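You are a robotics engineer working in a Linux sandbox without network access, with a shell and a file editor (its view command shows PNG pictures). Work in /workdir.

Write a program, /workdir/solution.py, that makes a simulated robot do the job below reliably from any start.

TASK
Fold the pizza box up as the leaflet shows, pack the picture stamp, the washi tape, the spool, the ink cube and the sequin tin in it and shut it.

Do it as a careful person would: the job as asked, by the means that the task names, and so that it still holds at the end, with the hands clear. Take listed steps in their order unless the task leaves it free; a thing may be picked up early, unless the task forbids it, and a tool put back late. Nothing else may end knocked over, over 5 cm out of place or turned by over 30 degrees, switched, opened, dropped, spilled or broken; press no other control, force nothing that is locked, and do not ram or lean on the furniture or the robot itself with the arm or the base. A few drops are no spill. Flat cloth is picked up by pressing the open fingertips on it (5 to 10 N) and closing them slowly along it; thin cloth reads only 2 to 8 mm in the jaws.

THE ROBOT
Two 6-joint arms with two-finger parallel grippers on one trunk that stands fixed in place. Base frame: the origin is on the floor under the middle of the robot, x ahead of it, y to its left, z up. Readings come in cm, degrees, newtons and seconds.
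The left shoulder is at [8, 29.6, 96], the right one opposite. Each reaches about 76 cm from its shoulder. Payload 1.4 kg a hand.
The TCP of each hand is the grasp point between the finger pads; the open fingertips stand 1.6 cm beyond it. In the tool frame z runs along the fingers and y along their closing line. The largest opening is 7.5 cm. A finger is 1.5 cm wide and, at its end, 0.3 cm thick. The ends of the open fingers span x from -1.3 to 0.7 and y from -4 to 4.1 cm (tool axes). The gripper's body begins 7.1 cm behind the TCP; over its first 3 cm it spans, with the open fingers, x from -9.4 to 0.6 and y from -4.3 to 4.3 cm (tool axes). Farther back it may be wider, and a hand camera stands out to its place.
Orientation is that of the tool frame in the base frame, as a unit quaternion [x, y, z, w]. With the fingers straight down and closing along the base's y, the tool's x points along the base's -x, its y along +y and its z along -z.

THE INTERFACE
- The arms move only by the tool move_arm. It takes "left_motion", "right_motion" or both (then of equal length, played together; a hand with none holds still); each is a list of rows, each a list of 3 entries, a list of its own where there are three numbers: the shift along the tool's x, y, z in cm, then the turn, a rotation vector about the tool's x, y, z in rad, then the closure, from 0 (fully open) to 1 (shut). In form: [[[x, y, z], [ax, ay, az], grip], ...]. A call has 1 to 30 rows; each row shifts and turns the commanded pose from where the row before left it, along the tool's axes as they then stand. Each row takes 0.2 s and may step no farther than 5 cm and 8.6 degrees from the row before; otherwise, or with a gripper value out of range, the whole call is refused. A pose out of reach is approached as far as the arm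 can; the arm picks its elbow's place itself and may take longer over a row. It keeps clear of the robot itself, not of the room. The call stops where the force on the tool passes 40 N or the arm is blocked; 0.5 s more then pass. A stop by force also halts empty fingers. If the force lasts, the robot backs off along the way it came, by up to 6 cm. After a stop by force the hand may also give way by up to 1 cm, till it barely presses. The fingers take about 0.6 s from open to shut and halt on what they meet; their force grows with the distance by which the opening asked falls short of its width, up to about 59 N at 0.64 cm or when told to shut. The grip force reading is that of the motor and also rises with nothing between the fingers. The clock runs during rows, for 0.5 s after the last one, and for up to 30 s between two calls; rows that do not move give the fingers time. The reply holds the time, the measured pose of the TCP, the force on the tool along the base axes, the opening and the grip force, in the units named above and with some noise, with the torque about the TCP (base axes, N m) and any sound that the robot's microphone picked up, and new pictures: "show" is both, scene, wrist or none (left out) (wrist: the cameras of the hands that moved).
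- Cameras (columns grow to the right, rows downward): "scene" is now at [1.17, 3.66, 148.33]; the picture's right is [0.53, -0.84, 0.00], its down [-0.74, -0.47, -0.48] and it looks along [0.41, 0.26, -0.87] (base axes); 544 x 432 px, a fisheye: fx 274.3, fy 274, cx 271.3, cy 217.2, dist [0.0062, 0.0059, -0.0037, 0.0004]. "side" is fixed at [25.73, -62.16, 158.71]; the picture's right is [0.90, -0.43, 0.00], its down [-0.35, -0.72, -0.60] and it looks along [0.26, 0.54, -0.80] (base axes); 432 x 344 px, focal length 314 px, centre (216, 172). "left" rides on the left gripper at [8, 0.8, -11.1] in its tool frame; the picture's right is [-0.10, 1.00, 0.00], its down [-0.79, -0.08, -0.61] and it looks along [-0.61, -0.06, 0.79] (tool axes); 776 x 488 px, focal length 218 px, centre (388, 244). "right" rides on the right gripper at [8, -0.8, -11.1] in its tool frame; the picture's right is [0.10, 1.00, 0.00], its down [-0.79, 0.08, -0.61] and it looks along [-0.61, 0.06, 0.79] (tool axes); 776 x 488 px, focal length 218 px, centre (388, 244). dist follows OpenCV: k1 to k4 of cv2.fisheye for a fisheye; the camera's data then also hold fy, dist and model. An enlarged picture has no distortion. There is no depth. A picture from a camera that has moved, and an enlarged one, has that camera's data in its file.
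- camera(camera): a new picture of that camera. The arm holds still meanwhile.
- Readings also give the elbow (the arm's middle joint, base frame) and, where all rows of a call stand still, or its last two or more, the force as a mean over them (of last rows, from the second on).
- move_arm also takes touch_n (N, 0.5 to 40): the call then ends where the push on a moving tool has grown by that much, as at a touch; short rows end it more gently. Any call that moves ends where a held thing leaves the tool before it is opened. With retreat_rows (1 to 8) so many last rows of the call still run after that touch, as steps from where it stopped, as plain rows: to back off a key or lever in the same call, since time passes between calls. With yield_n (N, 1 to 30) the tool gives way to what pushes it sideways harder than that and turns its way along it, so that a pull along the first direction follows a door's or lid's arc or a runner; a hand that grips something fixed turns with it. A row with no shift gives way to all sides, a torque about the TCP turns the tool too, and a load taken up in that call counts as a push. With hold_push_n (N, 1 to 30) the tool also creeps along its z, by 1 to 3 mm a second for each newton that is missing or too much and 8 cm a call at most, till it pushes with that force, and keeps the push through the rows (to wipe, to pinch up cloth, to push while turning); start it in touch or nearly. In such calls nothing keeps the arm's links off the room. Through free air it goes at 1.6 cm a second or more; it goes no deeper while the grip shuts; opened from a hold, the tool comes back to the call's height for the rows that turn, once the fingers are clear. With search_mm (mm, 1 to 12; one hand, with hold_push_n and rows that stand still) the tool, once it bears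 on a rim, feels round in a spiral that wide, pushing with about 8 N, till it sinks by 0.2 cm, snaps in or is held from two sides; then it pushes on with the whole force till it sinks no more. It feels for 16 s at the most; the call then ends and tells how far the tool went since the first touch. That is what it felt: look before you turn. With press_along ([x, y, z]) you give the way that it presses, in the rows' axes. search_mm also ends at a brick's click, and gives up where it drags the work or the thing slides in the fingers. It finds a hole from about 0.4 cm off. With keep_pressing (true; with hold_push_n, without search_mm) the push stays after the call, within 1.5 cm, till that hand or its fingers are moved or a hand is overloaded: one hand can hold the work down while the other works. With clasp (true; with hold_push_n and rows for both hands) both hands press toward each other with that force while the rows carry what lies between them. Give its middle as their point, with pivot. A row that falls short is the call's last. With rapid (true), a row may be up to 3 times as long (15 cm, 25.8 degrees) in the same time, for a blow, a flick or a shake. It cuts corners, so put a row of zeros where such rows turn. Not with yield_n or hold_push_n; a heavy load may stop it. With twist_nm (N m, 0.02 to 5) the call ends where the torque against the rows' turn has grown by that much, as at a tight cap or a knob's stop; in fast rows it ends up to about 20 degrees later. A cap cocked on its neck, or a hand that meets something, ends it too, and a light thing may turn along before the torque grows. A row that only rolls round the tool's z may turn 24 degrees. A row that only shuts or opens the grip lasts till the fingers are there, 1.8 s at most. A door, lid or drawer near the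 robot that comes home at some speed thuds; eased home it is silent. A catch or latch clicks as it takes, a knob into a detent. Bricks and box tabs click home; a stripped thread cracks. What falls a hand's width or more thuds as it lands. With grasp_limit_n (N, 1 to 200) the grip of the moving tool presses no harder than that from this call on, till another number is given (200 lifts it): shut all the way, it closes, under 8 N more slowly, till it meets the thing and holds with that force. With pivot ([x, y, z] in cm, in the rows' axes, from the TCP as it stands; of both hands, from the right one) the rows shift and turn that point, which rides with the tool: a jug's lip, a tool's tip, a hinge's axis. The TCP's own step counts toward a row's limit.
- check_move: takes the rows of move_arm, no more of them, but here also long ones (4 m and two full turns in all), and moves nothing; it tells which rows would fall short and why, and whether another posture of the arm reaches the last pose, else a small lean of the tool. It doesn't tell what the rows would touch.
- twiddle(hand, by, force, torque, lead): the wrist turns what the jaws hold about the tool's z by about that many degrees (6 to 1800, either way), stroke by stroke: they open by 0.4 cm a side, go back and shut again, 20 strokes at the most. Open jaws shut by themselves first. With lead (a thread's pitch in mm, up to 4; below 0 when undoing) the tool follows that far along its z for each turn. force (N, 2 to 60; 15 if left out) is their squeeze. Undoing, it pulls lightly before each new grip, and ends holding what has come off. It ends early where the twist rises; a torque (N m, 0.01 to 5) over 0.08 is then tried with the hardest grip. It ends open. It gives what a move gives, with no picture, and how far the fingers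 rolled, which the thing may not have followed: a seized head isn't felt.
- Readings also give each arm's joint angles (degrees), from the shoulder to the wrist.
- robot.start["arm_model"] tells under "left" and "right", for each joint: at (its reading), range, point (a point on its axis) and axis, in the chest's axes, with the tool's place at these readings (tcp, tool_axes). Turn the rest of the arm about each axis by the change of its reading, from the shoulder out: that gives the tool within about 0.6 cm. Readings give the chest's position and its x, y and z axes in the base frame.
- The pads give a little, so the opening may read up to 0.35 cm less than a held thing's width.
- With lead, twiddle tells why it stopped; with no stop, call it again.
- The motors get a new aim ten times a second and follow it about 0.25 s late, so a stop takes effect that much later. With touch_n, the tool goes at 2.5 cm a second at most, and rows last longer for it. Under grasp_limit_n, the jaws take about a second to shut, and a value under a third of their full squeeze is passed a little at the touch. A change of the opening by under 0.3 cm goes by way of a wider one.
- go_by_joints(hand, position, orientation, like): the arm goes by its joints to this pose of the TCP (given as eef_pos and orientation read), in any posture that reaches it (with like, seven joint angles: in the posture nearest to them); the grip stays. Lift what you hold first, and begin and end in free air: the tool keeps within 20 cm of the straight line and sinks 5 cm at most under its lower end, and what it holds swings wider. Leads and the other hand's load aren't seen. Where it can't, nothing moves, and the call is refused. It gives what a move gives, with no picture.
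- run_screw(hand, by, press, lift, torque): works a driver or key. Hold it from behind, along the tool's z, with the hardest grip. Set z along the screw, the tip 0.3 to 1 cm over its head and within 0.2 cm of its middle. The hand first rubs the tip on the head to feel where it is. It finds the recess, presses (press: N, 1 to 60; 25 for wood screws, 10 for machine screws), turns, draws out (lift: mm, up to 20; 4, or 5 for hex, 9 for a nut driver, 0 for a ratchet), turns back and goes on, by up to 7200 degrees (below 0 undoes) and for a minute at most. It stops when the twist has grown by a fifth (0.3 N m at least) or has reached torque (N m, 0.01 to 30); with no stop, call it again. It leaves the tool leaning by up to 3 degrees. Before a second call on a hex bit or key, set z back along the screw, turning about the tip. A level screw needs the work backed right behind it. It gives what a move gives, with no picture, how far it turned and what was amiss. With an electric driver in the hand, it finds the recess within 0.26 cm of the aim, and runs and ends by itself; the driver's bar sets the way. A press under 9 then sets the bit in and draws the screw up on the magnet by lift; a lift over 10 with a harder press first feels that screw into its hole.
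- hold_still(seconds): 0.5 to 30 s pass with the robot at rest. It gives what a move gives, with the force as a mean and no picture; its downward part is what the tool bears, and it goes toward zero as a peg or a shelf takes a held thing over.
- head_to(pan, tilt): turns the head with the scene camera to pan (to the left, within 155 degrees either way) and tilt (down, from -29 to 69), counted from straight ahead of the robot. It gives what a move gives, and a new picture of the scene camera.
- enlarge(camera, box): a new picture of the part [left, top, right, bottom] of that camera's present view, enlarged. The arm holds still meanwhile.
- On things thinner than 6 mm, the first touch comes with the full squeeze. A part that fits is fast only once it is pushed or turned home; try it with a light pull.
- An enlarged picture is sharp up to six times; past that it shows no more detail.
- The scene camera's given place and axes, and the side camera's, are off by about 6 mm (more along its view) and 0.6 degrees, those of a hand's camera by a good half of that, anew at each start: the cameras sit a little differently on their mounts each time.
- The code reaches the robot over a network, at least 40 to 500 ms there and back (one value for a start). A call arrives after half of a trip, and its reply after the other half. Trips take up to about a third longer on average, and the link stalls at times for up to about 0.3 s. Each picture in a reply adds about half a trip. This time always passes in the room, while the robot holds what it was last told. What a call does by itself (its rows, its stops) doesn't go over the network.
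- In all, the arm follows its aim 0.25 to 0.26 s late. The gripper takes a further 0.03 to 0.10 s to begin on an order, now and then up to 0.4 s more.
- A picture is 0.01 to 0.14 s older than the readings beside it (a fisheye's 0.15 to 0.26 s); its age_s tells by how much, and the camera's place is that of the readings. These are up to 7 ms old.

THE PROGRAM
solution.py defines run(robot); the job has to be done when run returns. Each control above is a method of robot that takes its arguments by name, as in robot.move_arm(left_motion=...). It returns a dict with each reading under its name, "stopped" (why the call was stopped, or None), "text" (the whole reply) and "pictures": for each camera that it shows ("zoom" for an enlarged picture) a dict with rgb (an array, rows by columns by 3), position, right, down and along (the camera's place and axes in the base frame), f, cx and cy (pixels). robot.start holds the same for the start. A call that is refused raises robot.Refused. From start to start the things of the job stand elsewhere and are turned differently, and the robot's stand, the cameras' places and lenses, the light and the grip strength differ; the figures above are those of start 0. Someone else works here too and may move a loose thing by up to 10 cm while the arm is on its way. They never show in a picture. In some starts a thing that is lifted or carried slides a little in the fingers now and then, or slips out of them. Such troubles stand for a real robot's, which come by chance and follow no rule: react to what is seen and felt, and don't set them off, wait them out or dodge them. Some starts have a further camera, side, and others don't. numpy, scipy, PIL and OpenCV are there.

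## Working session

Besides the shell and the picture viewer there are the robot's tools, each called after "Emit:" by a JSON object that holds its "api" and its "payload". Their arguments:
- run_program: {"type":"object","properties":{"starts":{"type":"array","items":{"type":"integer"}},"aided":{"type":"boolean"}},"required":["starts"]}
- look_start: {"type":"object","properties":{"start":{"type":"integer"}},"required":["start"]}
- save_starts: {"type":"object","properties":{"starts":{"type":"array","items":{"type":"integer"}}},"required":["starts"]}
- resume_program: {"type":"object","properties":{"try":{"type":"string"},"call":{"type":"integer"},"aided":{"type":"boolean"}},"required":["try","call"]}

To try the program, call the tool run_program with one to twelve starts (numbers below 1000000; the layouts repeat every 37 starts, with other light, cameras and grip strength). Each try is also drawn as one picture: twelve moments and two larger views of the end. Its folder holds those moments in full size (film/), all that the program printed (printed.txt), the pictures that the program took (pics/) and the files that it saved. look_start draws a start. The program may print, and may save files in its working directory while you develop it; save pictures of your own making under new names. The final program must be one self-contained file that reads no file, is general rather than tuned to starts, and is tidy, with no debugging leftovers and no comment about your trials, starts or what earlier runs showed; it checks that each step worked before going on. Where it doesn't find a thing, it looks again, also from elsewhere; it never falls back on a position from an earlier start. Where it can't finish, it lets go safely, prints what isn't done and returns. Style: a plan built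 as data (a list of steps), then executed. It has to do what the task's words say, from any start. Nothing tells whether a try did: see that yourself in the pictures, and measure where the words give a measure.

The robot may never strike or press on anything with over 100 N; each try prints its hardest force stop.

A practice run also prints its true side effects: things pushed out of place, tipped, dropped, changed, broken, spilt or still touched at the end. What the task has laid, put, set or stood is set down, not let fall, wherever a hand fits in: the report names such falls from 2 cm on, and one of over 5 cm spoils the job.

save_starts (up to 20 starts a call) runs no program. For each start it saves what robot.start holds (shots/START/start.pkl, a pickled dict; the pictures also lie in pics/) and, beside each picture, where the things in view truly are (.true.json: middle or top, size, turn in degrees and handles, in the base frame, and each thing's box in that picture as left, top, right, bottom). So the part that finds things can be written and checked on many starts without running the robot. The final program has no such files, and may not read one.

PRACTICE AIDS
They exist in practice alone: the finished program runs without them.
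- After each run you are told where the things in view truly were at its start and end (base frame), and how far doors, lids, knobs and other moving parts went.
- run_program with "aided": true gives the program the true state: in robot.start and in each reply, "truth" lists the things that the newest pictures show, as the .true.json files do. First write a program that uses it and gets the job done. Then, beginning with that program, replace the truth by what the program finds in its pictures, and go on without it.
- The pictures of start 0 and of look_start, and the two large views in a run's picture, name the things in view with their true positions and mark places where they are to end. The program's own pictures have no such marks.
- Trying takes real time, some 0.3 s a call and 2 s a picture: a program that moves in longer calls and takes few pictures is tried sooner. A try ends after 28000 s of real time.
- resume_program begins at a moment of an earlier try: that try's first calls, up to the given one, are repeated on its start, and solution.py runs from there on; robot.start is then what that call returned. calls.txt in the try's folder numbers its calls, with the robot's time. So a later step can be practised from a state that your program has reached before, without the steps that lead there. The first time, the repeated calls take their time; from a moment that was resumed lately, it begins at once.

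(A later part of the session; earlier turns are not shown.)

```bash
cd /workdir; cat src/a_geom.py src/b_model.py src/d_arm.py
```

```text
import re
from collections import namedtuple
from itertools import product

import cv2
import numpy as np
from scipy.spatial.transform import Rotation

# Geometry. Lengths are in cm, angles in degrees.

X, Y, Z = np.eye(3)
DOWN = np.diag([-1.0, 1.0, -1.0])
TABLE = 74.0
CARD = 0.28
BOARD = np.array([15.0, 27.0])
BOARD_TOP = TABLE + 0.8


def vec(*numbers):
    return np.array(numbers, float)


def sin(angle):
    return np.sin(np.radians(angle))


def cos(angle):
    return np.cos(np.radians(angle))


def wrap(angle):
    return (angle + 180) % 360 - 180


def heading(v):
    return float(np.degrees(np.arctan2(v[1], v[0])))


def toward(angle):
    return vec(cos(angle), sin(angle), 0)


def unit(v):
    return v / (np.linalg.norm(v, axis=-1, keepdims=True) + 1e-12)


def spin(turn):
    """Rotation matrix of a rotation vector given in degrees."""
    return cv2.Rodrigues(np.radians(np.asarray(turn, float)))[0]


def unspin(matrix):
    return np.degrees(Rotation.from_matrix(matrix).as_rotvec())


def project(pic, points):
    d = np.asarray(points, float) - pic["position"]
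    x, y, z = d @ pic["right"], d @ pic["down"], d @ pic["along"]
    if pic.get("model") == "fisheye":
        r = np.hypot(x, y) + 1e-9
        t = np.arctan2(r, z)
        s = t * (1 + sum(k * t ** (2 * i + 2) for i, k in enumerate(pic["dist"]))) / r
        return np.stack([pic["cx"] + pic["f"] * x * s, pic["cy"] + pic["fy"] * y * s], -1)
    z = np.maximum(z, 1e-3)
    return np.stack([pic["cx"] + pic["f"] * x / z, pic["cy"] + pic["f"] * y / z], -1)


def ray(pic, u, v):
    return unit(pic["along"] + (pic["right"] * (u - pic["cx"]) + pic["down"] * (v - pic["cy"])) / pic["f"])


def sample(image, uv):
    uv = np.clip(uv, -1e4, 1e4).astype(np.float32)
    return cv2.remap(image, uv[..., 0], uv[..., 1], cv2.INTER_LINEAR)


def shifted(pic, about, error):
    """The picture with its camera shifted by error[:3] and turned about a point by error[3:]."""
    turn = spin(error[3:])
    out = dict(pic, position=about + error[:3] + turn @ (pic["position"] - about))
    out.update({axis: turn @ pic[axis] for axis in ("right", "down", "along")})
    return out


# The box. In its own frame the origin is under the middle of the floor and y points to the lid.


def mirrored(half):
    return half + [(-x, y) for x, y in reversed(half)]


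def cut_blank():
    """Each panel as name: (parent, a point of its crease, direction away from it, outline)."""
    panels = {
        "floor": (None, (0, 0), (0, 1), mirrored([(8.15, -8.65), (8.15, 8.67)])),
        "front": ("floor", (0, -8.65), (0, -1), mirrored([(8.22, -13.78), (8.22, -8.65)])),
        "top": ("front", (0, -13.78), (0, -1), mirrored([(7.85, -14.44), (7.85, -13.78)])),
        "inner": ("top", (0, -14.44), (0, -1), mirrored([(7.55, -19.35), (7.85, -14.44)])),
        "back": ("floor", (0, 8.67), (0, 1), mirrored([(8.17, 8.67), (8.17, 13.78)])),
        "lid": ("back", (0, 13.78), (0, 1), mirrored([(7.69, 13.78), (7.69, 30.07)])),
        "flap": ("lid", (0, 30.07), (0, 1), mirrored([(7.15, 30.07), (6.0, 34.25)])),
    }
    right = {
        "side": ("floor", (8.15, 0), (1, 0), [(8.15, -8.31), (13.28, -8.31), (13.28, 8.31), (8.15, 8.31)]),
        "front ear": ("side", (10.8, -8.31), (0, -1),
                      [(8.55, -14.25), (12.12, -14.25), (13.08, -12.4), (13.08, -8.31), (8.55, -8.31)]),
        "back ear": ("side", (10.8, 8.31), (0, 1),
                     [(8.55, 8.31), (13.08, 8.31), (13.08, 12.25), (12.12, 14.15), (8.55, 14.15)]),
        "wing": ("lid", (7.69, 23.4), (1, 0),
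                 [(7.69, 14.45), (8.5, 14.65), (9.5, 15.35), (10.6, 16.6), (11.97, 19.1), (11.97, 27.75),
                  (7.69, 29.3)]),
    }
    for prefix, s in (("right ", 1), ("left ", -1)):
        for name, (parent, at, out, outline) in right.items():
            panels[prefix + name] = (prefix + parent if parent in right else parent, (s * at[0], at[1]),
                                     (s * out[0], out[1]), [(s * x, y) for x, y in outline[::s]])
    return {name: (parent, vec(*at, CARD / 2), vec(*out, 0), np.array(outline))
            for name, (parent, at, out, outline) in panels.items()}


PANELS = cut_blank()
TAB = 0.3
NAMES = list(PANELS)
CREASES = NAMES[1:]
MIDDLES = np.array([(*outline.mean(0), CARD / 2) for *_, outline in PANELS.values()])


def hanging_on(creases):
    """The numbers of the panels that move with any of these creases."""
    found = []
    for name in NAMES:
        if name in creases or PANELS[name][0] in found:
            found.append(name)
    return [NAMES.index(name) for name in found]


def inside(outline, xy, margin=0.0):
    along = unit(np.roll(outline, -1, 0) - outline)
    outward = np.c_[along[:, 1], -along[:, 0]]
    return (xy @ outward.T - (outline * outward).sum(1) < margin).all(-1)


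def edge_marks():
    """Points along all edges: place, outward direction, panel, and the panel beyond it or -1."""
    marks = []
    for i, name in enumerate(NAMES):
        outline = PANELS[name][3]
        edges = list(zip(outline, np.roll(outline, -1, 0)))
        if name == "floor":
            for x in (-6.35, 2.7):
                slot = np.array([(x, -8.28), (x, -7.78), (x + 3.65, -7.78), (x + 3.65, -8.28)])
                edges += list(zip(slot, np.roll(slot, -1, 0)))
        for a, b in edges:
            count = max(1, int(np.linalg.norm(b - a) / 0.6))
            out = unit(vec(b[1] - a[1], a[0] - b[0]))
            for t in (np.arange(count) + 0.5) / count:
                p = a + t * (b - a)
                if name == "inner" and out[1] < -0.9 and 2.9 < abs(p[0]) < 6.2:
                    p += TAB * out
                beyond = [j for j, n in enumerate(NAMES) if j != i and inside(PANELS[n][3], p + 0.1 * out)]
                marks.append((vec(*p, CARD / 2), vec(*out, 0), i, beyond[0] if beyond else -1))
    return [np.array(column) for column in zip(*marks)]


MARK_AT, MARK_OUT, MARK_PANEL, MARK_BEYOND = edge_marks()


class Box(dict):
    """The box's place (x, y, yaw) and the angle of each crease."""

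    def but(self, changes):
        return Box({**self, **changes})

    def frames(self):
        """For each panel, the turn and shift that take its points from the flat blank to the room."""
        frames = {"floor": (spin(Z * self["yaw"]), vec(self["x"], self["y"], TABLE))}
        for name in CREASES:
            parent, at, out, _ = PANELS[name]
            turn, shift = frames[parent]
            fold = spin(vec(out[1], -out[0], 0) * self[name])
            frames[name] = (turn @ fold, shift + turn @ (at - fold @ at))
        return frames

    def point(self, x, y, z=0.0, panel="floor"):
        turn, shift = self.frames()[panel]
        return turn @ vec(x, y, z) + shift

    def way(self, x, y, z=0.0, panel="floor"):
        return self.frames()[panel][0] @ vec(x, y, z)

    def local(self, point):
        turn, shift = self.frames()["floor"]
        return (point - shift) @ turn

    def carry(self, flat, panels):
        turns, shifts = (np.array(column)[panels] for column in zip(*self.frames().values()))
        return np.einsum("nij,nj->ni", turns, flat) + shifts

    def crossings(self, eye, points, margin=0.0):
        """How far beyond each point the ray from the eye meets each panel; nan where it misses."""
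        rays = points - eye
        found = []
        for name, (turn, shift) in self.frames().items():
            e, d = (eye - shift) @ turn, rays @ turn
            t = (CARD / 2 - e[2]) / (d[:, 2] + 1e-12)
            hit = inside(PANELS[name][3], e[:2] + t[:, None] * d[:, :2], margin) & (t > 0)
            found.append(np.where(hit, (t - 1) * np.linalg.norm(rays, axis=1), np.nan))
        return np.array(found).T


def flat_box(x, y, yaw):
    return Box(x=x, y=y, yaw=yaw, **{name: 0.0 for name in CREASES})


# The arms. A pose is that of the point midway between the fingertips.

TIP = vec(0, 0, 1.6)
CAMERA = vec(8.5, 0, -13)
WIDEST = 7.5
JOINTS = [0, 1, 3, 4, 5, 6]
STIFFNESS = vec(250, 280, 300, 20, 17, 12)  # N m per radian


class Trouble(Exception):
    """A step could not be done."""


class Stopped(Exception):
    """A move was stopped, and the attempt has to be broken off."""


def hand_turn(yaw, lean=0.0, lean_to=0.0):
    """Fingers down and the hand's back facing yaw, then leant so that the tips lead toward lean_to."""
    return spin(np.cross(toward(lean_to), Z) * lean) @ spin(Z * yaw) @ DOWN


class Arm:
    """One arm: its kinematics, its last command, and how far it truly lies from its readings."""

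    def __init__(self, name, start):
        model = start["arm_model"][name]
        self.name = name
        self.zero, self.range, self.axes = (np.array(model[k])[JOINTS] for k in ("at", "range", "axis"))
        self.pivots = np.array(model["point"])[JOINTS] + start["chest position"]
        self.zero_turn = Rotation.from_matrix(np.array(model["tool_axes"]).T).as_matrix()
        self.zero_tip = np.array(model["tcp"]) + start["chest position"] + self.zero_turn @ TIP
        wrist = self.pivots[5] + self.axes[5] * ((self.pivots[4] - self.pivots[5]) @ self.axes[5])
        self.wrist = (wrist - self.zero_tip) @ self.zero_turn
        self.links = np.diff(np.vstack([self.pivots[:4], wrist]) @ (toward(self.bearing(wrist)) + 1j * Z))
        self.zero_posture = self.posture(self.zero_tip, self.zero_turn)
        self.signs = np.sign(wrap(self.posture(*self.forward(self.zero + 1)[:2]) - self.zero_posture))
        self.error, self.errors, self.mount = np.zeros(6), [], None
        self.read(start)
        self.command = (self.tip, self.turn, self.width)

    def read(self, reply):
        self.turn = Rotation.from_quat(reply[self.name + "_orientation"]).as_matrix()
        self.tip = reply[self.name + "_eef_pos"] + self.turn @ TIP
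        self.width = reply[self.name + "_width"]
        self.squeeze = reply[self.name + "_grasp_force"]
        self.force = np.array(reply[self.name + "_contact_force"])
        self.joints = np.array(reply[self.name + "_joint angles"])[JOINTS]

    def true(self, tip, turn):
        return tip + self.error[:3], spin(self.error[3:]) @ turn

    def as_read(self, tip, turn):
        return tip - self.error[:3], spin(-self.error[3:]) @ turn

    def bearing(self, point):
        return heading(point - self.pivots[0])

    def forward(self, joints):
        turn, shift, pivots, axes = np.eye(3), np.zeros(3), [], []
        for pivot, axis, change in zip(self.pivots, self.axes, joints - self.zero):
            pivots.append(turn @ pivot + shift)
            axes.append(turn @ axis)
            step = spin(axes[-1] * change)
            turn, shift = step @ turn, step @ (shift - pivots[-1]) + pivots[-1]
        return turn @ self.zero_tip + shift, turn @ self.zero_turn, np.array(pivots), np.array(axes)

    def posture(self, tip, turn):
        """The six angles that the links make at given poses; nan where these are out of reach."""
        wrist = tip + turn @ self.wrist - self.pivots[0]
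        out = unit(wrist * (1, 1, 0))
        across, fingers = np.cross(Z, out), turn[..., 2]
        hand = np.angle((fingers * out).sum(-1) + 1j * fingers[..., 2])
        shoulder, upper, fore, last = self.links
        span = (wrist * out).sum(-1) + 1j * wrist[..., 2] - shoulder - abs(last) * np.exp(1j * hand)
        bend = (abs(span) ** 2 - abs(upper) ** 2 - abs(fore) ** 2) / (2 * abs(upper * fore))
        elbow = -np.arccos(np.where(abs(bend) < 1, bend, np.nan))
        rise = np.angle(span / (abs(upper) + abs(fore) * np.exp(1j * np.nan_to_num(elbow))))
        axle = np.cross(fingers, across)
        roll = np.arctan2((axle * turn[..., 1]).sum(-1), (axle * turn[..., 0]).sum(-1))
        return np.degrees(np.stack([np.arctan2(out[..., 1], out[..., 0]), rise, elbow, hand - rise - elbow,
                                    np.arcsin((fingers * across).sum(-1).clip(-1, 1)), roll], -1))

    def solve(self, tip, turn):
        """Joint angles for poses, and their least distance from a limit (below 0: out of reach)."""
        middle = self.range.mean(1)
        joints = middle + wrap(self.zero + self.signs * (self.posture(tip, turn) - self.zero_posture) - middle)
        margin = (self.range[:, 1] - middle - abs(joints - middle) - (0, 0, 27, 0, 0, 0)).min(-1)
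        from_trunk = np.minimum((tip + turn @ self.wrist)[..., 0] - 23, (tip + turn @ CAMERA)[..., 0] - 19)
        return joints, np.nan_to_num(np.minimum(margin, 8 * from_trunk), nan=-60.0)

    def raised(self, pose, height):
        """The pose lifted to at least this height, leant outward as far as the wrist needs for that."""
        tip = pose[0] + Z * max(0, height - pose[0][2])
        turns = [spin(np.cross(toward(self.bearing(tip)), Z) * lean) @ pose[1] for lean in range(0, 50, 7)]
        return tip, next((turn for turn in turns if self.solve(*self.as_read(tip, turn))[1] > 1), pose[1]), pose[2]

    def pointing(self, point, aside=0.0):
        """A pose from which the hand's camera has a clear view of a point on the table."""
        bearing = self.bearing(point)
        turns = [hand_turn(bearing + aside, lean, bearing) for lean in range(0, 61, 10)]
        poses = [(point - distance * turn[:, 2] + 4 * Z, turn, WIDEST) for distance in range(8, 45, 6) for turn in turns]
        return max(poses, key=lambda pose: min(4, self.solve(*pose[:2])[1]))

    def pressing(self, pose, force, point=None):
        """The pose to command so that the soft arm rests at the given one, pushing at a point."""
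        tip, turn, width = pose
        joints, margin = self.solve(tip, turn)
        _, _, pivots, axes = self.forward(joints if margin > -20 else self.joints)
        give = np.cross(axes, (tip if point is None else point) - pivots) @ force / 100 / STIFFNESS
        return tip + give @ np.cross(axes, tip - pivots), spin(np.degrees(give @ axes)) @ turn, width

    def view(self, pic):
        return dict(pic, position=pic["position"] + self.turn @ self.mount)


def find_mount(arm, pic):
    """How far the hand's camera sits from its given place, from where the open fingertips show."""
    grey = cv2.GaussianBlur(pic["rgb"].max(2), (0, 0), 1.2)
    scale = pic["f"] / 14.6
    corners = [arm.tip + arm.turn @ vec(0.55, y, -0.05) for y in (-3.92, 3.92)]
    rays = []
    for corner in corners:
        u, v = project(pic, corner)
        left, top = max(0, int(u - 1.2 * scale)), max(0, int(v - 1.2 * scale))
        patch = grey[top:int(v + 1.6 * scale), left:int(u + 1.2 * scale)]
        dark = patch < (np.percentile(patch, 3) + np.percentile(patch, 65)) / 2
        _, labels, stats, _ = cv2.connectedComponentsWithStats(
            cv2.morphologyEx(dark.astype(np.uint8), cv2.MORPH_OPEN, np.ones((5, 5))))
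        if len(stats) < 2:
            return None
        rows, columns = np.nonzero(labels == 1 + stats[1:, 4].argmax())
        rays.append(ray(pic, left + columns[rows < rows.min() + 0.08 * scale].mean(), top + rows.min() - 1))
    depths = np.linalg.lstsq(np.c_[-rays[0], rays[1]], corners[1] - corners[0], rcond=None)[0]
    eyes = [corner - depth * r for corner, depth, r in zip(corners, depths, rays)]
    mount = arm.turn.T @ (np.mean(eyes, 0) - pic["position"])
    return mount if np.linalg.norm(eyes[0] - eyes[1]) < 0.2 and np.linalg.norm(mount) < 1.5 else None


class Body:
    """The robot's moves, in true poses."""

    def __init__(self, robot):
        self.robot = robot
        self.left, self.right = self.arms = [Arm(name, robot.start) for name in ("left", "right")]
        self.reply = robot.start
        self.clicks = self.stops = 0

    def note(self, reply):
        self.reply = reply
        self.clicks += str(reply.get("heard")).count("click")
        for arm in self.arms:
            arm.read(reply)

    def move_both(self, paths, pace=3.0, swing=8.0, **options):
        """Moves arms through their lists of (tip, turn, opening), pace cm and swing degrees to a row."""
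        rows, passed = {arm: [] for arm in paths}, {arm: [] for arm in paths}
        for poses in zip(*paths.values()):
            goals = {arm: (*arm.as_read(tip, turn), width) for arm, (tip, turn, width) in zip(paths, poses)}
            legs = {arm: (goal[0] - arm.command[0], unspin(arm.command[1].T @ goal[1])) for arm, goal in goals.items()}
            count = int(max(max(np.linalg.norm(s) / pace, np.linalg.norm(t) / swing) for s, t in legs.values())) + 1
            for arm, (shift, turning) in legs.items():
                tip, turn, width = arm.command
                step = spin(turning / count)
                for opening in np.linspace(width, goals[arm][2], count + 1)[1:]:
                    rows[arm].append([(turn.T @ shift / count + TIP - step @ TIP).tolist(),
                                      np.radians(turning / count).tolist(),
                                      float(np.clip(1 - opening / WIDEST, 0, 1))])
                    tip, turn = tip + shift / count, turn @ step
                    passed[arm].append((*arm.true(tip, turn), opening))
                arm.command = goals[arm]
        for first in range(0, max(map(len, rows.values())), 30):
            self.note(self.robot.move_arm(
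                **{arm.name + "_motion": rows[arm][first:first + 30] for arm in rows}, **options))
            if self.reply["stopped"] or "out of reach" in self.reply["text"]:
                for arm in rows:
                    arm.command = (arm.tip, arm.turn, arm.command[2])
                slipped = re.search(r"row (\d+).*held thing", self.reply["stopped"] or "")
                if slipped:
                    rest = {arm: poses[min(first + int(slipped[1]), len(poses) - 1):] for arm, poses in passed.items()}
                    for arm in rows:
                        arm.command = (arm.tip, arm.turn, rest[arm][0][2])
                    return self.move_both(rest, **options)
                self.stops += 1
                return False
        return True

    def move(self, arm, *poses, **options):
        return self.move_both({arm: poses}, **options)

    def wait(self, seconds):
        self.note(self.robot.hold_still(seconds=seconds))

    def hold_down(self, arm, force):
        """Has an arm press straight down from where it is, and go on so until it is moved."""
        tip, turn, width = arm.command
        self.move(arm, *[(*arm.true(tip, turn), width)] * 10, hold_push_n=force, press_along=(-turn[2]).tolist(),
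                  keep_pressing=True)
        arm.command = (arm.tip, arm.turn, width)

    def bear_down(self, arm, poses, force):
        """Presses at one pose after the other, until the push is felt."""
        for pose in poses:
            if not self.move(arm, arm.pressing(pose, force), pace=0.4) or arm.force[2] > -0.9 * force[2]:
                break

    def travel(self, arm, pose, height=TABLE + 9):
        """Goes up to a safe height, over by the joints' own way, and down to the pose."""
        here = (*arm.true(*arm.command[:2]), arm.command[2])
        rise, drop = arm.raised(here, height), arm.raised(pose, height)
        (first, ok), (last, _) = (arm.solve(*arm.as_read(*end[:2])) for end in (rise, drop))
        first = first if ok > -5 else arm.joints
        way = []
        for share in np.linspace(0, 1, int(np.nan_to_num(np.abs(last - first).max()) / 24) + 2)[1:-1]:
            way.append(arm.raised((*arm.true(*arm.forward(first + share * (last - first))[:2]), pose[2]), height))
        arrived = self.move(arm, rise, *way, drop, pose, pace=4.5)
        if np.linalg.norm(arm.tip - arm.command[0]) > 0.6 or np.linalg.norm(unspin(arm.turn.T @ arm.command[1])) > 2:
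            arm.command = (arm.tip, arm.turn, arm.command[2])
            arrived = self.move(arm, pose)
        return arrived
```

```bash
cd /workdir; cat src/f_fold.py
```

```text
# The tasks of folding.

PAUSE = 5  # rows in a second


def springs_back(angle):
    """Where a crease comes to rest after it was held at this angle."""
    return max(0.0, 0.6 * (angle - 10))


class Task:
    """Tells the ways to do it, makes one attempt, and tells whether it is done."""

    attempts = 4

    def prepare(self, job):
        """Finds what the task has to know besides the box."""

    def next_ways(self, box):
        """Ways of which one should be within reach too before this task is begun."""

    def approach(self, job, arm, way, rest):
        job.steady(job.other(arm), rest)
        job.go(arm, job.in_room(way.poses[0]))
        job.look(arm)

    def check(self, job, arm, way):
        ways = self.ways(placed(job.box, (0, 0, 0)))
        job.go(arm, job.in_room(next((again for again in ways if again.key == way.key), way).poses[0]))
        job.look(arm)


class Fold(Task):
    """Bends a panel up until it rests at least at the given angle.

    The inner finger holds the card down beside the crease while the outer one lifts the panel's edge,
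    a little more in each attempt, and at last lays it over so that it springs back upright.
    """

    attempts = 12
    PRESS = 23

    def __init__(self, name, depth, least, over, stations=(-4, -2, 0, 2, 4), held=9):
        self.name, self.depth, self.least, self.over, self.stations = name, depth, least, over, stations
        self.held, self.lifted_from, self.ease, self.extra = held, None, 0, 0

    def angle(self, box):
        return box[self.name]

    def done(self, job):
        return self.angle(job.box) >= self.least

    def edge(self, box):
        """How far out and up the panel's edge lies."""
        return self.depth * cos(self.angle(box)), self.depth * sin(self.angle(box))

    def hover(self, box, pinch):
        x, z = self.edge(box)
        return pinch.outer(x + 0.7, max(z + 2, 4))

    def ways(self, box):
        def poses(pinch):
            first = [pinch.outer(self.depth + 0.6, 0, -8)] if self.angle(box) < 12 else []
            middle = [pinch.inner(-2, 0), pinch.inner(-2, 0, 30, 6)] if self.angle(box) < 48 else []
            last = [] if self.over is None else [pinch.inner(-4.5, 0), pinch.inner(-5, 0, 24, 3)]
            return [self.hover(box, pinch), *first, *middle, *last]
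        return pinch_ways(box, self.name, self.stations, poses, (self.name,))

    def attempt(self, job, arm, key):
        self.body, self.arm, self.pinch = job.body, arm, Pinch(job.box, self.name, *key)
        angle = self.angle(job.box)
        self.body.move(arm, self.hover(job.box, self.pinch))
        flat = angle < 5 or self.lifted_from is not None and angle < min(12, self.lifted_from + 2)
        self.lifted_from, self.extra = None if flat else angle, 0
        try:
            inset, roll, reached = self.bite() if flat else self.lift(*self.edge(job.box))
            self.move(self.press(inset, roll, (arm.width + WIDEST) / 2, 15, WIDEST),
                      self.press(inset, 0.75 * roll, WIDEST, 12), self.press(inset, 0.5 * roll, WIDEST, 6),
                      self.pinch.inner(-inset, 1))
            job.expect(self.outcome(max(angle, springs_back(reached))))
        except Stopped:
            self.ease = min(9, self.ease + 3)
            self.body.move(arm, (*arm.true(arm.tip + Z, arm.turn), WIDEST))
            job.expect(self.outcome(angle + 5))

    def outcome(self, angle):
        return {self.name: angle}

    def move(self, *poses, **options):
        if not self.body.move(self.arm, *poses, **options):
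            raise Stopped

    def press(self, inset, roll, width, force=PRESS, squeeze_to=None):
        """The pose that presses the inner finger on the card, inset from the crease."""
        tip, turn, _ = self.pinch.inner(-inset, 0, roll, width)
        force *= 1 + (self.extra - self.ease) / self.PRESS
        return self.arm.pressing((tip, turn, width if squeeze_to is None else squeeze_to), -Z * force,
                                 self.pinch.crease - self.pinch.out * inset)

    def trim(self, force, rolling=False):
        """Corrects the push by what is felt. A bent arm presses harder as the hand rolls, so it needs less."""
        force -= self.ease + rolling * np.interp(self.arm.joints[2], (100, 125), (0, 5))
        self.extra = np.clip(self.extra + 0.8 * (force - self.arm.force[2]), -9, 16)

    def bite(self):
        """Butts the outer finger against the edge of the flat panel, squeezes and rolls."""
        arm, pinch, move, depth = self.arm, self.pinch, self.move, self.depth

        def finger():
            return pinch.place(arm.true(arm.tip, arm.turn)[0])[0] + WIDEST / 2 * cos(8)

        aim, low = depth - 1.1, -CARD - 0.05
        move(pinch.outer(depth + 0.6, 1, -8))
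        move(*(pinch.outer(depth + 0.6, low + z, -8) for z in (0.6, 0.35, 0.15, 0)), pinch.outer(aim, low, -8), pace=0.7)
        for _ in range(2):
            if finger() > depth - 0.15:
                aim -= finger() - depth + 0.5
                move(pinch.outer(aim, low - 0.05, -8))
        inset, tight = WIDEST - 0.1 - finger(), depth - 0.5
        move(self.press(inset, -3, WIDEST, 27), swing=2)
        move(*[self.press(inset, -3, WIDEST, 27, tight)] * 4, grasp_limit_n=18)
        inset -= (WIDEST - arm.width) / 2
        self.trim(27, True)
        move(*[self.press(inset, roll, arm.width, 27, tight) for roll in (-1, 1, 3)],
             *[self.press(inset, 25, arm.width - 0.5, 27, tight)] * 2 * PAUSE, swing=2)
        return inset, 25, 33

    def lift(self, x, z):
        """Takes the raised edge at (x, z) on the outer finger and rolls it up, or over once it will slide."""
        arm, pinch, move = self.arm, self.pinch, self.move
        inset = min(self.depth + 0.5, WIDEST - 0.55 - x)

        def steep(roll):
            return np.degrees(np.arcsin(min(1, (z + inset * sin(roll)) / self.depth)))

        def rolled(roll):
            width = self.depth * cos(steep(roll)) + inset * cos(roll)
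            return self.press(inset, roll, width, squeeze_to=min(6.05, width - 0.55))

        down = [pinch.inner(-inset, 1), pinch.inner(-inset, 0.3), self.press(inset, 0, WIDEST, 12),
                self.press(inset, 0, WIDEST)]
        if steep(0) > 48:
            move(*down, self.press(inset, 12, WIDEST), swing=3, grasp_limit_n=14)
            self.trim(self.PRESS)
            return self.lay_over(inset, 20)
        move(*down, *[self.press(inset, 0, 7, squeeze_to=6.4)] * 3, grasp_limit_n=11)
        self.trim(self.PRESS, True)
        if arm.squeeze > 4:
            inset += arm.width - 7
        roll = next((roll for roll in (22, 26) if steep(roll) > 56), 30)
        slides = steep(roll) > 53
        move(*map(rolled, (3, 10, 20)), *[rolled(roll)] * (1 if slides else 3 * PAUSE), swing=2.5)
        if slides:
            return self.lay_over(inset, min(20, roll + steep(roll) - 66))
        return inset, roll, roll + steep(roll)

    def lay_over(self, inset, roll):
        """Closes the jaws so that the outer finger lays the panel over, and holds it there while the crease sets."""
        arm, move = self.arm, self.move
        opening = min(arm.command[2], 6.9)
        move(self.press(inset, roll, arm.width, squeeze_to=opening), swing=5)
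        reached = min(self.over, 111 + np.degrees(np.arcsin(min(1, inset * cos(24) / self.depth))))
        radius, lead = min(2.6, 0.55 * inset), 0.8
        width = max(1.3, inset + radius * cos(reached) - 0.3)
        last = min(24, np.degrees(np.arctan2(radius * sin(reached), width)))
        count = int(max(0, opening - width) / 0.5) + 2
        closing = np.linspace((roll, opening), (24, min(width, opening)), count)[1:]
        for part in np.array_split(closing, min(3, count - 1)):
            self.trim(self.PRESS)
            move(*[self.press(inset + lead, r, w + 0.4, squeeze_to=w) for r, w in part], swing=3, grasp_limit_n=14)
        self.trim(self.PRESS)
        move(*[self.press(inset + lead, last, width + 0.4, squeeze_to=min(width, opening))] * self.held * PAUSE, swing=3)
        if reached == self.over:
            self.held = min(20, 2 * self.held + 2)
        return inset, last, reached


ON_LID = [(x, y) for x in (-4, 0, 4) for y in (18, 27)]
ON_FRONT = [(x, -15.8) for x in (-4, 0, 4)]
ON_CORNERS = [(x, -18) for x in (-5.8, 5.8)]


class PressSide(Task):
    """Presses a raised side far over by its edge, so that it springs back to upright and no farther."""

    attempts = 4

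    def __init__(self, name):
        self.name, self.force = name, 20

    def done(self, job):
        return job.box[self.name] >= 86

    @staticmethod
    def on_arc(pinch, angle, radius=4.2):
        return pinch.outer(radius * cos(angle) + CARD / 2, radius * sin(angle), pinch.roll, 3.5)

    def ways(self, box):
        def poses(pinch):
            return [pinch.outer(3, 8, pinch.roll), *(self.on_arc(pinch, angle) for angle in (55, 150))]
        ways = pinch_ways(box, self.name, (-3, 0, 3), poses, (self.name,), rolls=(0, 18))
        swept = [{self.name: angle} for angle in range(60, 170, 20)]
        return steadied(ways, presses(box, ON_LID + ON_FRONT, changes=swept))

    def attempt(self, job, arm, key):
        body, pinch, start = job.body, Pinch(job.box, self.name, *key), job.box[self.name] - 18
        beside = self.on_arc(pinch, start)
        body.move(arm, (beside[0] + 3 * Z, *beside[1:]), beside, grasp_limit_n=200)
        body.move(arm, *(self.on_arc(pinch, angle) for angle in np.linspace(start, 125, 7)), pace=0.8)
        body.bear_down(arm, [self.on_arc(pinch, angle) for angle in range(142, 166, 3)], -self.force * (Z + 0.35 * pinch.out))
        body.wait(10)
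        body.move(arm, *(self.on_arc(pinch, angle) for angle in np.linspace(150, 72, 7)), pace=0.8)
        job.expect({self.name: 88, **{ear: job.box[ear] for ear in CREASES if PANELS[ear][0] == self.name}})
        self.force += 2


class TurnEar(Task):
    """Holds an ear from above and twists it in past the square, while the other hand steadies the box.

    An ear that is in already is held near its end, so that the finger leaves room to twist it farther.
    """

    attempts = 5

    def __init__(self, name, least, over):
        self.name, self.least, self.over = name, least, over
        self.side, self.at, self.out, _ = PANELS[name]

    def done(self, job):
        return job.box[self.name] > self.least

    def sweep(self, box):
        return box[self.name], self.over if box[self.name] > 66 else 138

    def grip(self, box, flip, angle, rise=0.0, width=0.0):
        turned = box.but({self.name: angle, self.side: 90})
        radius, z = (4.7, 3.0) if box[self.name] > 66 else (4.3 if flip else 2.6, 2.4)
        x, y = np.sign(self.at[0]) * (8.15 + z + rise), self.at[1] + self.out[1] * radius
        yaw = heading(turned.way(*self.out, self.name)) + 180 * flip
        return turned.point(x, y, CARD / 2, self.name), hand_turn(yaw), width

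    def ways(self, box):
        angles = np.linspace(*self.sweep(box), 5)
        ways = [Way(flip, [self.grip(box, flip, angles[0], 5, 4), *(self.grip(box, flip, a) for a in angles)], 2 * flip)
                for flip in (0, 1)]
        swept = [{self.name: angle} for angle in angles]
        return steadied(ways, presses(box, ON_LID + ON_FRONT, changes=swept) + presses(box, ON_CORNERS, 2, (34, 43), swept))

    def attempt(self, job, arm, flip):
        box, move = job.box, job.body.move
        start, over = self.sweep(box)
        rest = springs_back(over)
        move(arm, *(self.grip(box, flip, start, *how) for how in ((5, 4), (0, 4), (0, 0))), grasp_limit_n=200)
        angles = [*np.arange(start, over, 8), *[over] * 4 * PAUSE, *np.linspace(over, rest, 9)]
        move(arm, *(self.grip(box, flip, angle) for angle in angles), swing=8.4)
        move(arm, *(self.grip(box, flip, rest, *how) for how in ((0, 0), (0, 2.5), (5, 2.5))))
        job.expect({self.name: rest})


FRONT_PARTS = ("front", "top", "inner")


class LiftEdge(Fold):
    """Bends the inner wall up a little, at the two creases of the wall's top."""

    def __init__(self):
        super().__init__("inner", 4.93, 6, None, (-2, 0, 2))

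    def angle(self, box):
        return box["top"] + box["inner"]

    def outcome(self, angle):
        return {"top": angle / 4, "inner": angle / 4}


class RaiseFront(Task):
    """Lifts the edge of the inner wall, slips a finger under it and swings the whole front up against the ears."""

    name = "front wall"
    attempts = 15

    def __init__(self):
        self.lift, self.lifts_due = LiftEdge(), 2

    def done(self, job):
        return job.box["front"] > 38

    @staticmethod
    def on_arc(pinch, angle, radius):
        roll = np.interp(angle, (0, 30, 65, 92), (-40, -14, -8, pinch.roll))
        return pinch.outer(radius * cos(angle), radius * sin(angle) - CARD, roll, 3.5)

    def next_ways(self, box):
        def poses(pinch):
            x, z = pinch.place(box.point(0, -19.35, 0, "inner"))
            return [pinch.outer(x + 1, z + 4, -30),
                    *(self.on_arc(pinch, angle, radius) for angle, radius in ((0, 11.7), (65, 9.4), (95, 9.4)))]
        ways = pinch_ways(box, "front", (-4, 0, 4), poses, FRONT_PARTS, rolls=(-8, -28))
        return steadied(ways, presses(box, ON_LID))

    def ways(self, box):
        return self.lift.ways(box) if self.lifts_due else self.next_ways(box)

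    def attempt(self, job, arm, key):
        if self.lifts_due:
            self.lift.attempt(job, arm, key)
        else:
            self.swing(job, arm, key)

    def check(self, job, arm, way):
        super().check(job, arm, way)
        self.lifts_due = (self.lifts_due - 1) % 3 if job.box.point(0, -19.35, 0, "inner")[2] < TABLE + 1.3 else 0

    def swing(self, job, arm, key):
        box, move, pinch = job.box, job.body.move, Pinch(job.box, "front", *key)
        x, z = pinch.place(box.point(0, -19.35, 0, "inner"))
        low = max(-CARD + 0.05, z - 2.2)
        move(arm, *(pinch.outer(*at, -40, 3.5) for at in ((x + 1, z + 2), (x + 1, low), (x - 1.3, low))), pace=0.7)
        first, radius = heading((x - 1.3, low + CARD)), np.hypot(x, z) - 1.4
        angles = [*np.linspace(first, 97, 24)[1:], *[97] * 6 * PAUSE, *np.linspace(97, 50, 8)]
        move(arm, *(self.on_arc(pinch, angle, radius) for angle in angles))
        move(arm, self.on_arc(pinch, 42, 11), self.on_arc(pinch, 52, 14))
        job.expect({"front": 45, "top": box["top"], "inner": box["inner"]})


class RollIn(Task):
    """Rolls the inner wall down over the ears, and presses its tabs into their slots without letting it go.

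    For that the fingers pinch the double wall near one end, and the hand tips back till its body bears on the ridge.
    """

    name = "inner wall"
    attempts = 6
    TIPPED = -23

    def __init__(self):
        self.stayed = 0

    def done(self, job):
        return job.body.clicks > 0 or self.stayed > 2

    @staticmethod
    def fold(box):
        return box["top"] + box["inner"]

    def ways(self, box):
        def poses(pinch):
            x, z = pinch.place(box.point(0, -17.8, 0, "inner"))
            return [pinch.middle(0, 13), pinch.inner(x + 1.3, z + 2, -20, 5), pinch.inner(-4, 6, -20, 5),
                    pinch.inner(-1, 1, 0, 1)]
        ways = pinch_ways(box, "front", (-5.6, 5.6), poses, NAMES, (0, 7, 14))
        return steadied([way for way in ways if way.key[0] * way.key[1] < 0], presses(box, ON_LID))

    def attempt(self, job, arm, key):
        box, body, pinch = job.box, job.body, Pinch(job.box, "front", *key)
        if self.fold(box) > 160:
            rolled = body.move(arm, pinch.middle(-0.4, 7, 0, 3), pinch.middle(-0.4, 0.3, 0, 3), pace=1)
        else:
            rolled = self.roll(body, arm, box, pinch)
        if rolled:
            body.move(arm, *[self.astride(box, key, key[2])] * PAUSE, grasp_limit_n=12)
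            job.park(job.other(arm))
            self.draw_near(job, arm, key)
            self.seat(body, arm, job.box, key)
        else:
            body.move(arm, pinch.middle(0, 11, -20))
        job.expect(LOCKED, 1.5, 4)
        if not body.clicks:
            job.expect({"front": 52, "top": 35, "inner": 70})

    def check(self, job, arm, way):
        super().check(job, arm, way)
        self.stayed += self.fold(job.box) > 165

    def roll(self, body, arm, box, pinch):
        """Leads the inner wall round with one finger, and clasps it against the front wall with the other."""
        def on_wall(front, fold, radius, gap=0.0):
            bent = box.but({"front": front, "top": 0.35 * fold, "inner": 0.65 * fold})
            return pinch.place(bent.point(0, -14.44 - radius, -gap, "inner"))

        def pushing(front, fold, radius=3.4, gap=0.0):
            x, z = on_wall(front, fold, radius, gap)
            return pinch.inner(x + 0.3, z, -20, 5.6)

        def raising(front, fold, gap=0.0):
            x, z = on_wall(front, fold, 3.4, gap)
            span = vec(*pinch.place(box.but({"front": front}).point(0, -12.8, -gap, "front"))) - (x, z)
            return pinch.inner(x, z, heading(span), np.linalg.norm(span))

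        def clasping(fold):
            x, z = on_wall(88, fold, 3.6)
            roll = np.interp(fold, (125, 155), (-20, 0))
            return pinch.inner(x, z, roll, (np.interp(fold, (130, 155), (1.0, 0.4)) - x) / cos(roll))

        front, fold = box["front"], self.fold(box)
        if fold < 60:
            body.move(arm, pushing(front, fold, 7, 1), pushing(front, fold, gap=1), pace=1.5, grasp_limit_n=200)
            body.move(arm, *(pushing(*stage) for stage in np.linspace((front, fold), (92, fold + 10), 6)), pace=0.6)
            stages = [pushing(np.interp(f, (45, 80), (92, 84)), f) for f in np.linspace(fold + 10, 132, 10)]
        else:
            body.move(arm, raising(front, fold, 2), raising(front, fold, 0.7), pace=1.5, grasp_limit_n=200)
            stages = [raising(*stage) for stage in (*np.linspace((front, fold - 5), (90, fold - 5), 6), (90, 125))]
        return (body.move(arm, *stages, pace=0.4)
                and body.move(arm, *map(clasping, (140, 150)), pinch.middle(-1.2, 0.3, 0, 3.0), pace=0.4)
                and all(body.move(arm, *[pinch.middle(CARD / 2 - width / 2, 0.25, 0, width)] * 3)
                        for width in (2.5, 2.0, 1.6, 1.2)))

    @staticmethod
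    def astride(box, key, pitch, z=0.5, width=0.0):
        return Pinch(box, "front", *key[:2], pitch, 0).middle(-0.35, z, 0, width)

    def draw_near(self, job, arm, key):
        """Draws the box by the pinched wall to where the hand can tip back."""
        origin, pitches = placed(job.box, (0, 0, 0)), np.linspace(key[2], -14, 7)
        poses = [self.astride(origin, key, pitch) for pitch in (*pitches[:-1], self.TIPPED - 1)]
        places = job.room.drawing(arm, job.box, poses)
        job.body.move(arm, *(self.astride(placed(job.box, place), key, pitch) for place, pitch in zip(places, pitches)),
                      pace=1, swing=3)
        job.box = placed(job.box, places[-1])

    def seat(self, body, arm, box, key):
        """Bears down on the ridge. The pinch has to be light, or it would hold the inner wall up."""
        def tipped(z, width=0.0):
            return self.astride(box, key, self.TIPPED, z, width)

        for squeeze in (7, 9, 6):
            body.move(arm, *[self.astride(box, key, -14, width=1.35)] * 3)
            body.move(arm, *[self.astride(box, key, -14)] * 2 * PAUSE, tipped(0.9), swing=3, grasp_limit_n=squeeze)
            for z in np.arange(0.4, -1.6, -0.3):
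                if not body.move(arm, *[tipped(z)] * 2) or body.clicks or arm.force[2] > 32:
                    break
            if body.clicks:
                body.move(arm, *[tipped(z + 0.1, 2.2)] * PAUSE)
                break
        body.move(arm, *[self.astride(box, key, -10, width=2.4)] * 3, self.astride(box, key, 0, 8, 3),
                  pace=1.5, swing=4, grasp_limit_n=200)


LOCKED = {name: 90.0 for name in ("front", "top", "inner", "left side", "right side", "left front ear",
                                  "right front ear")}
```

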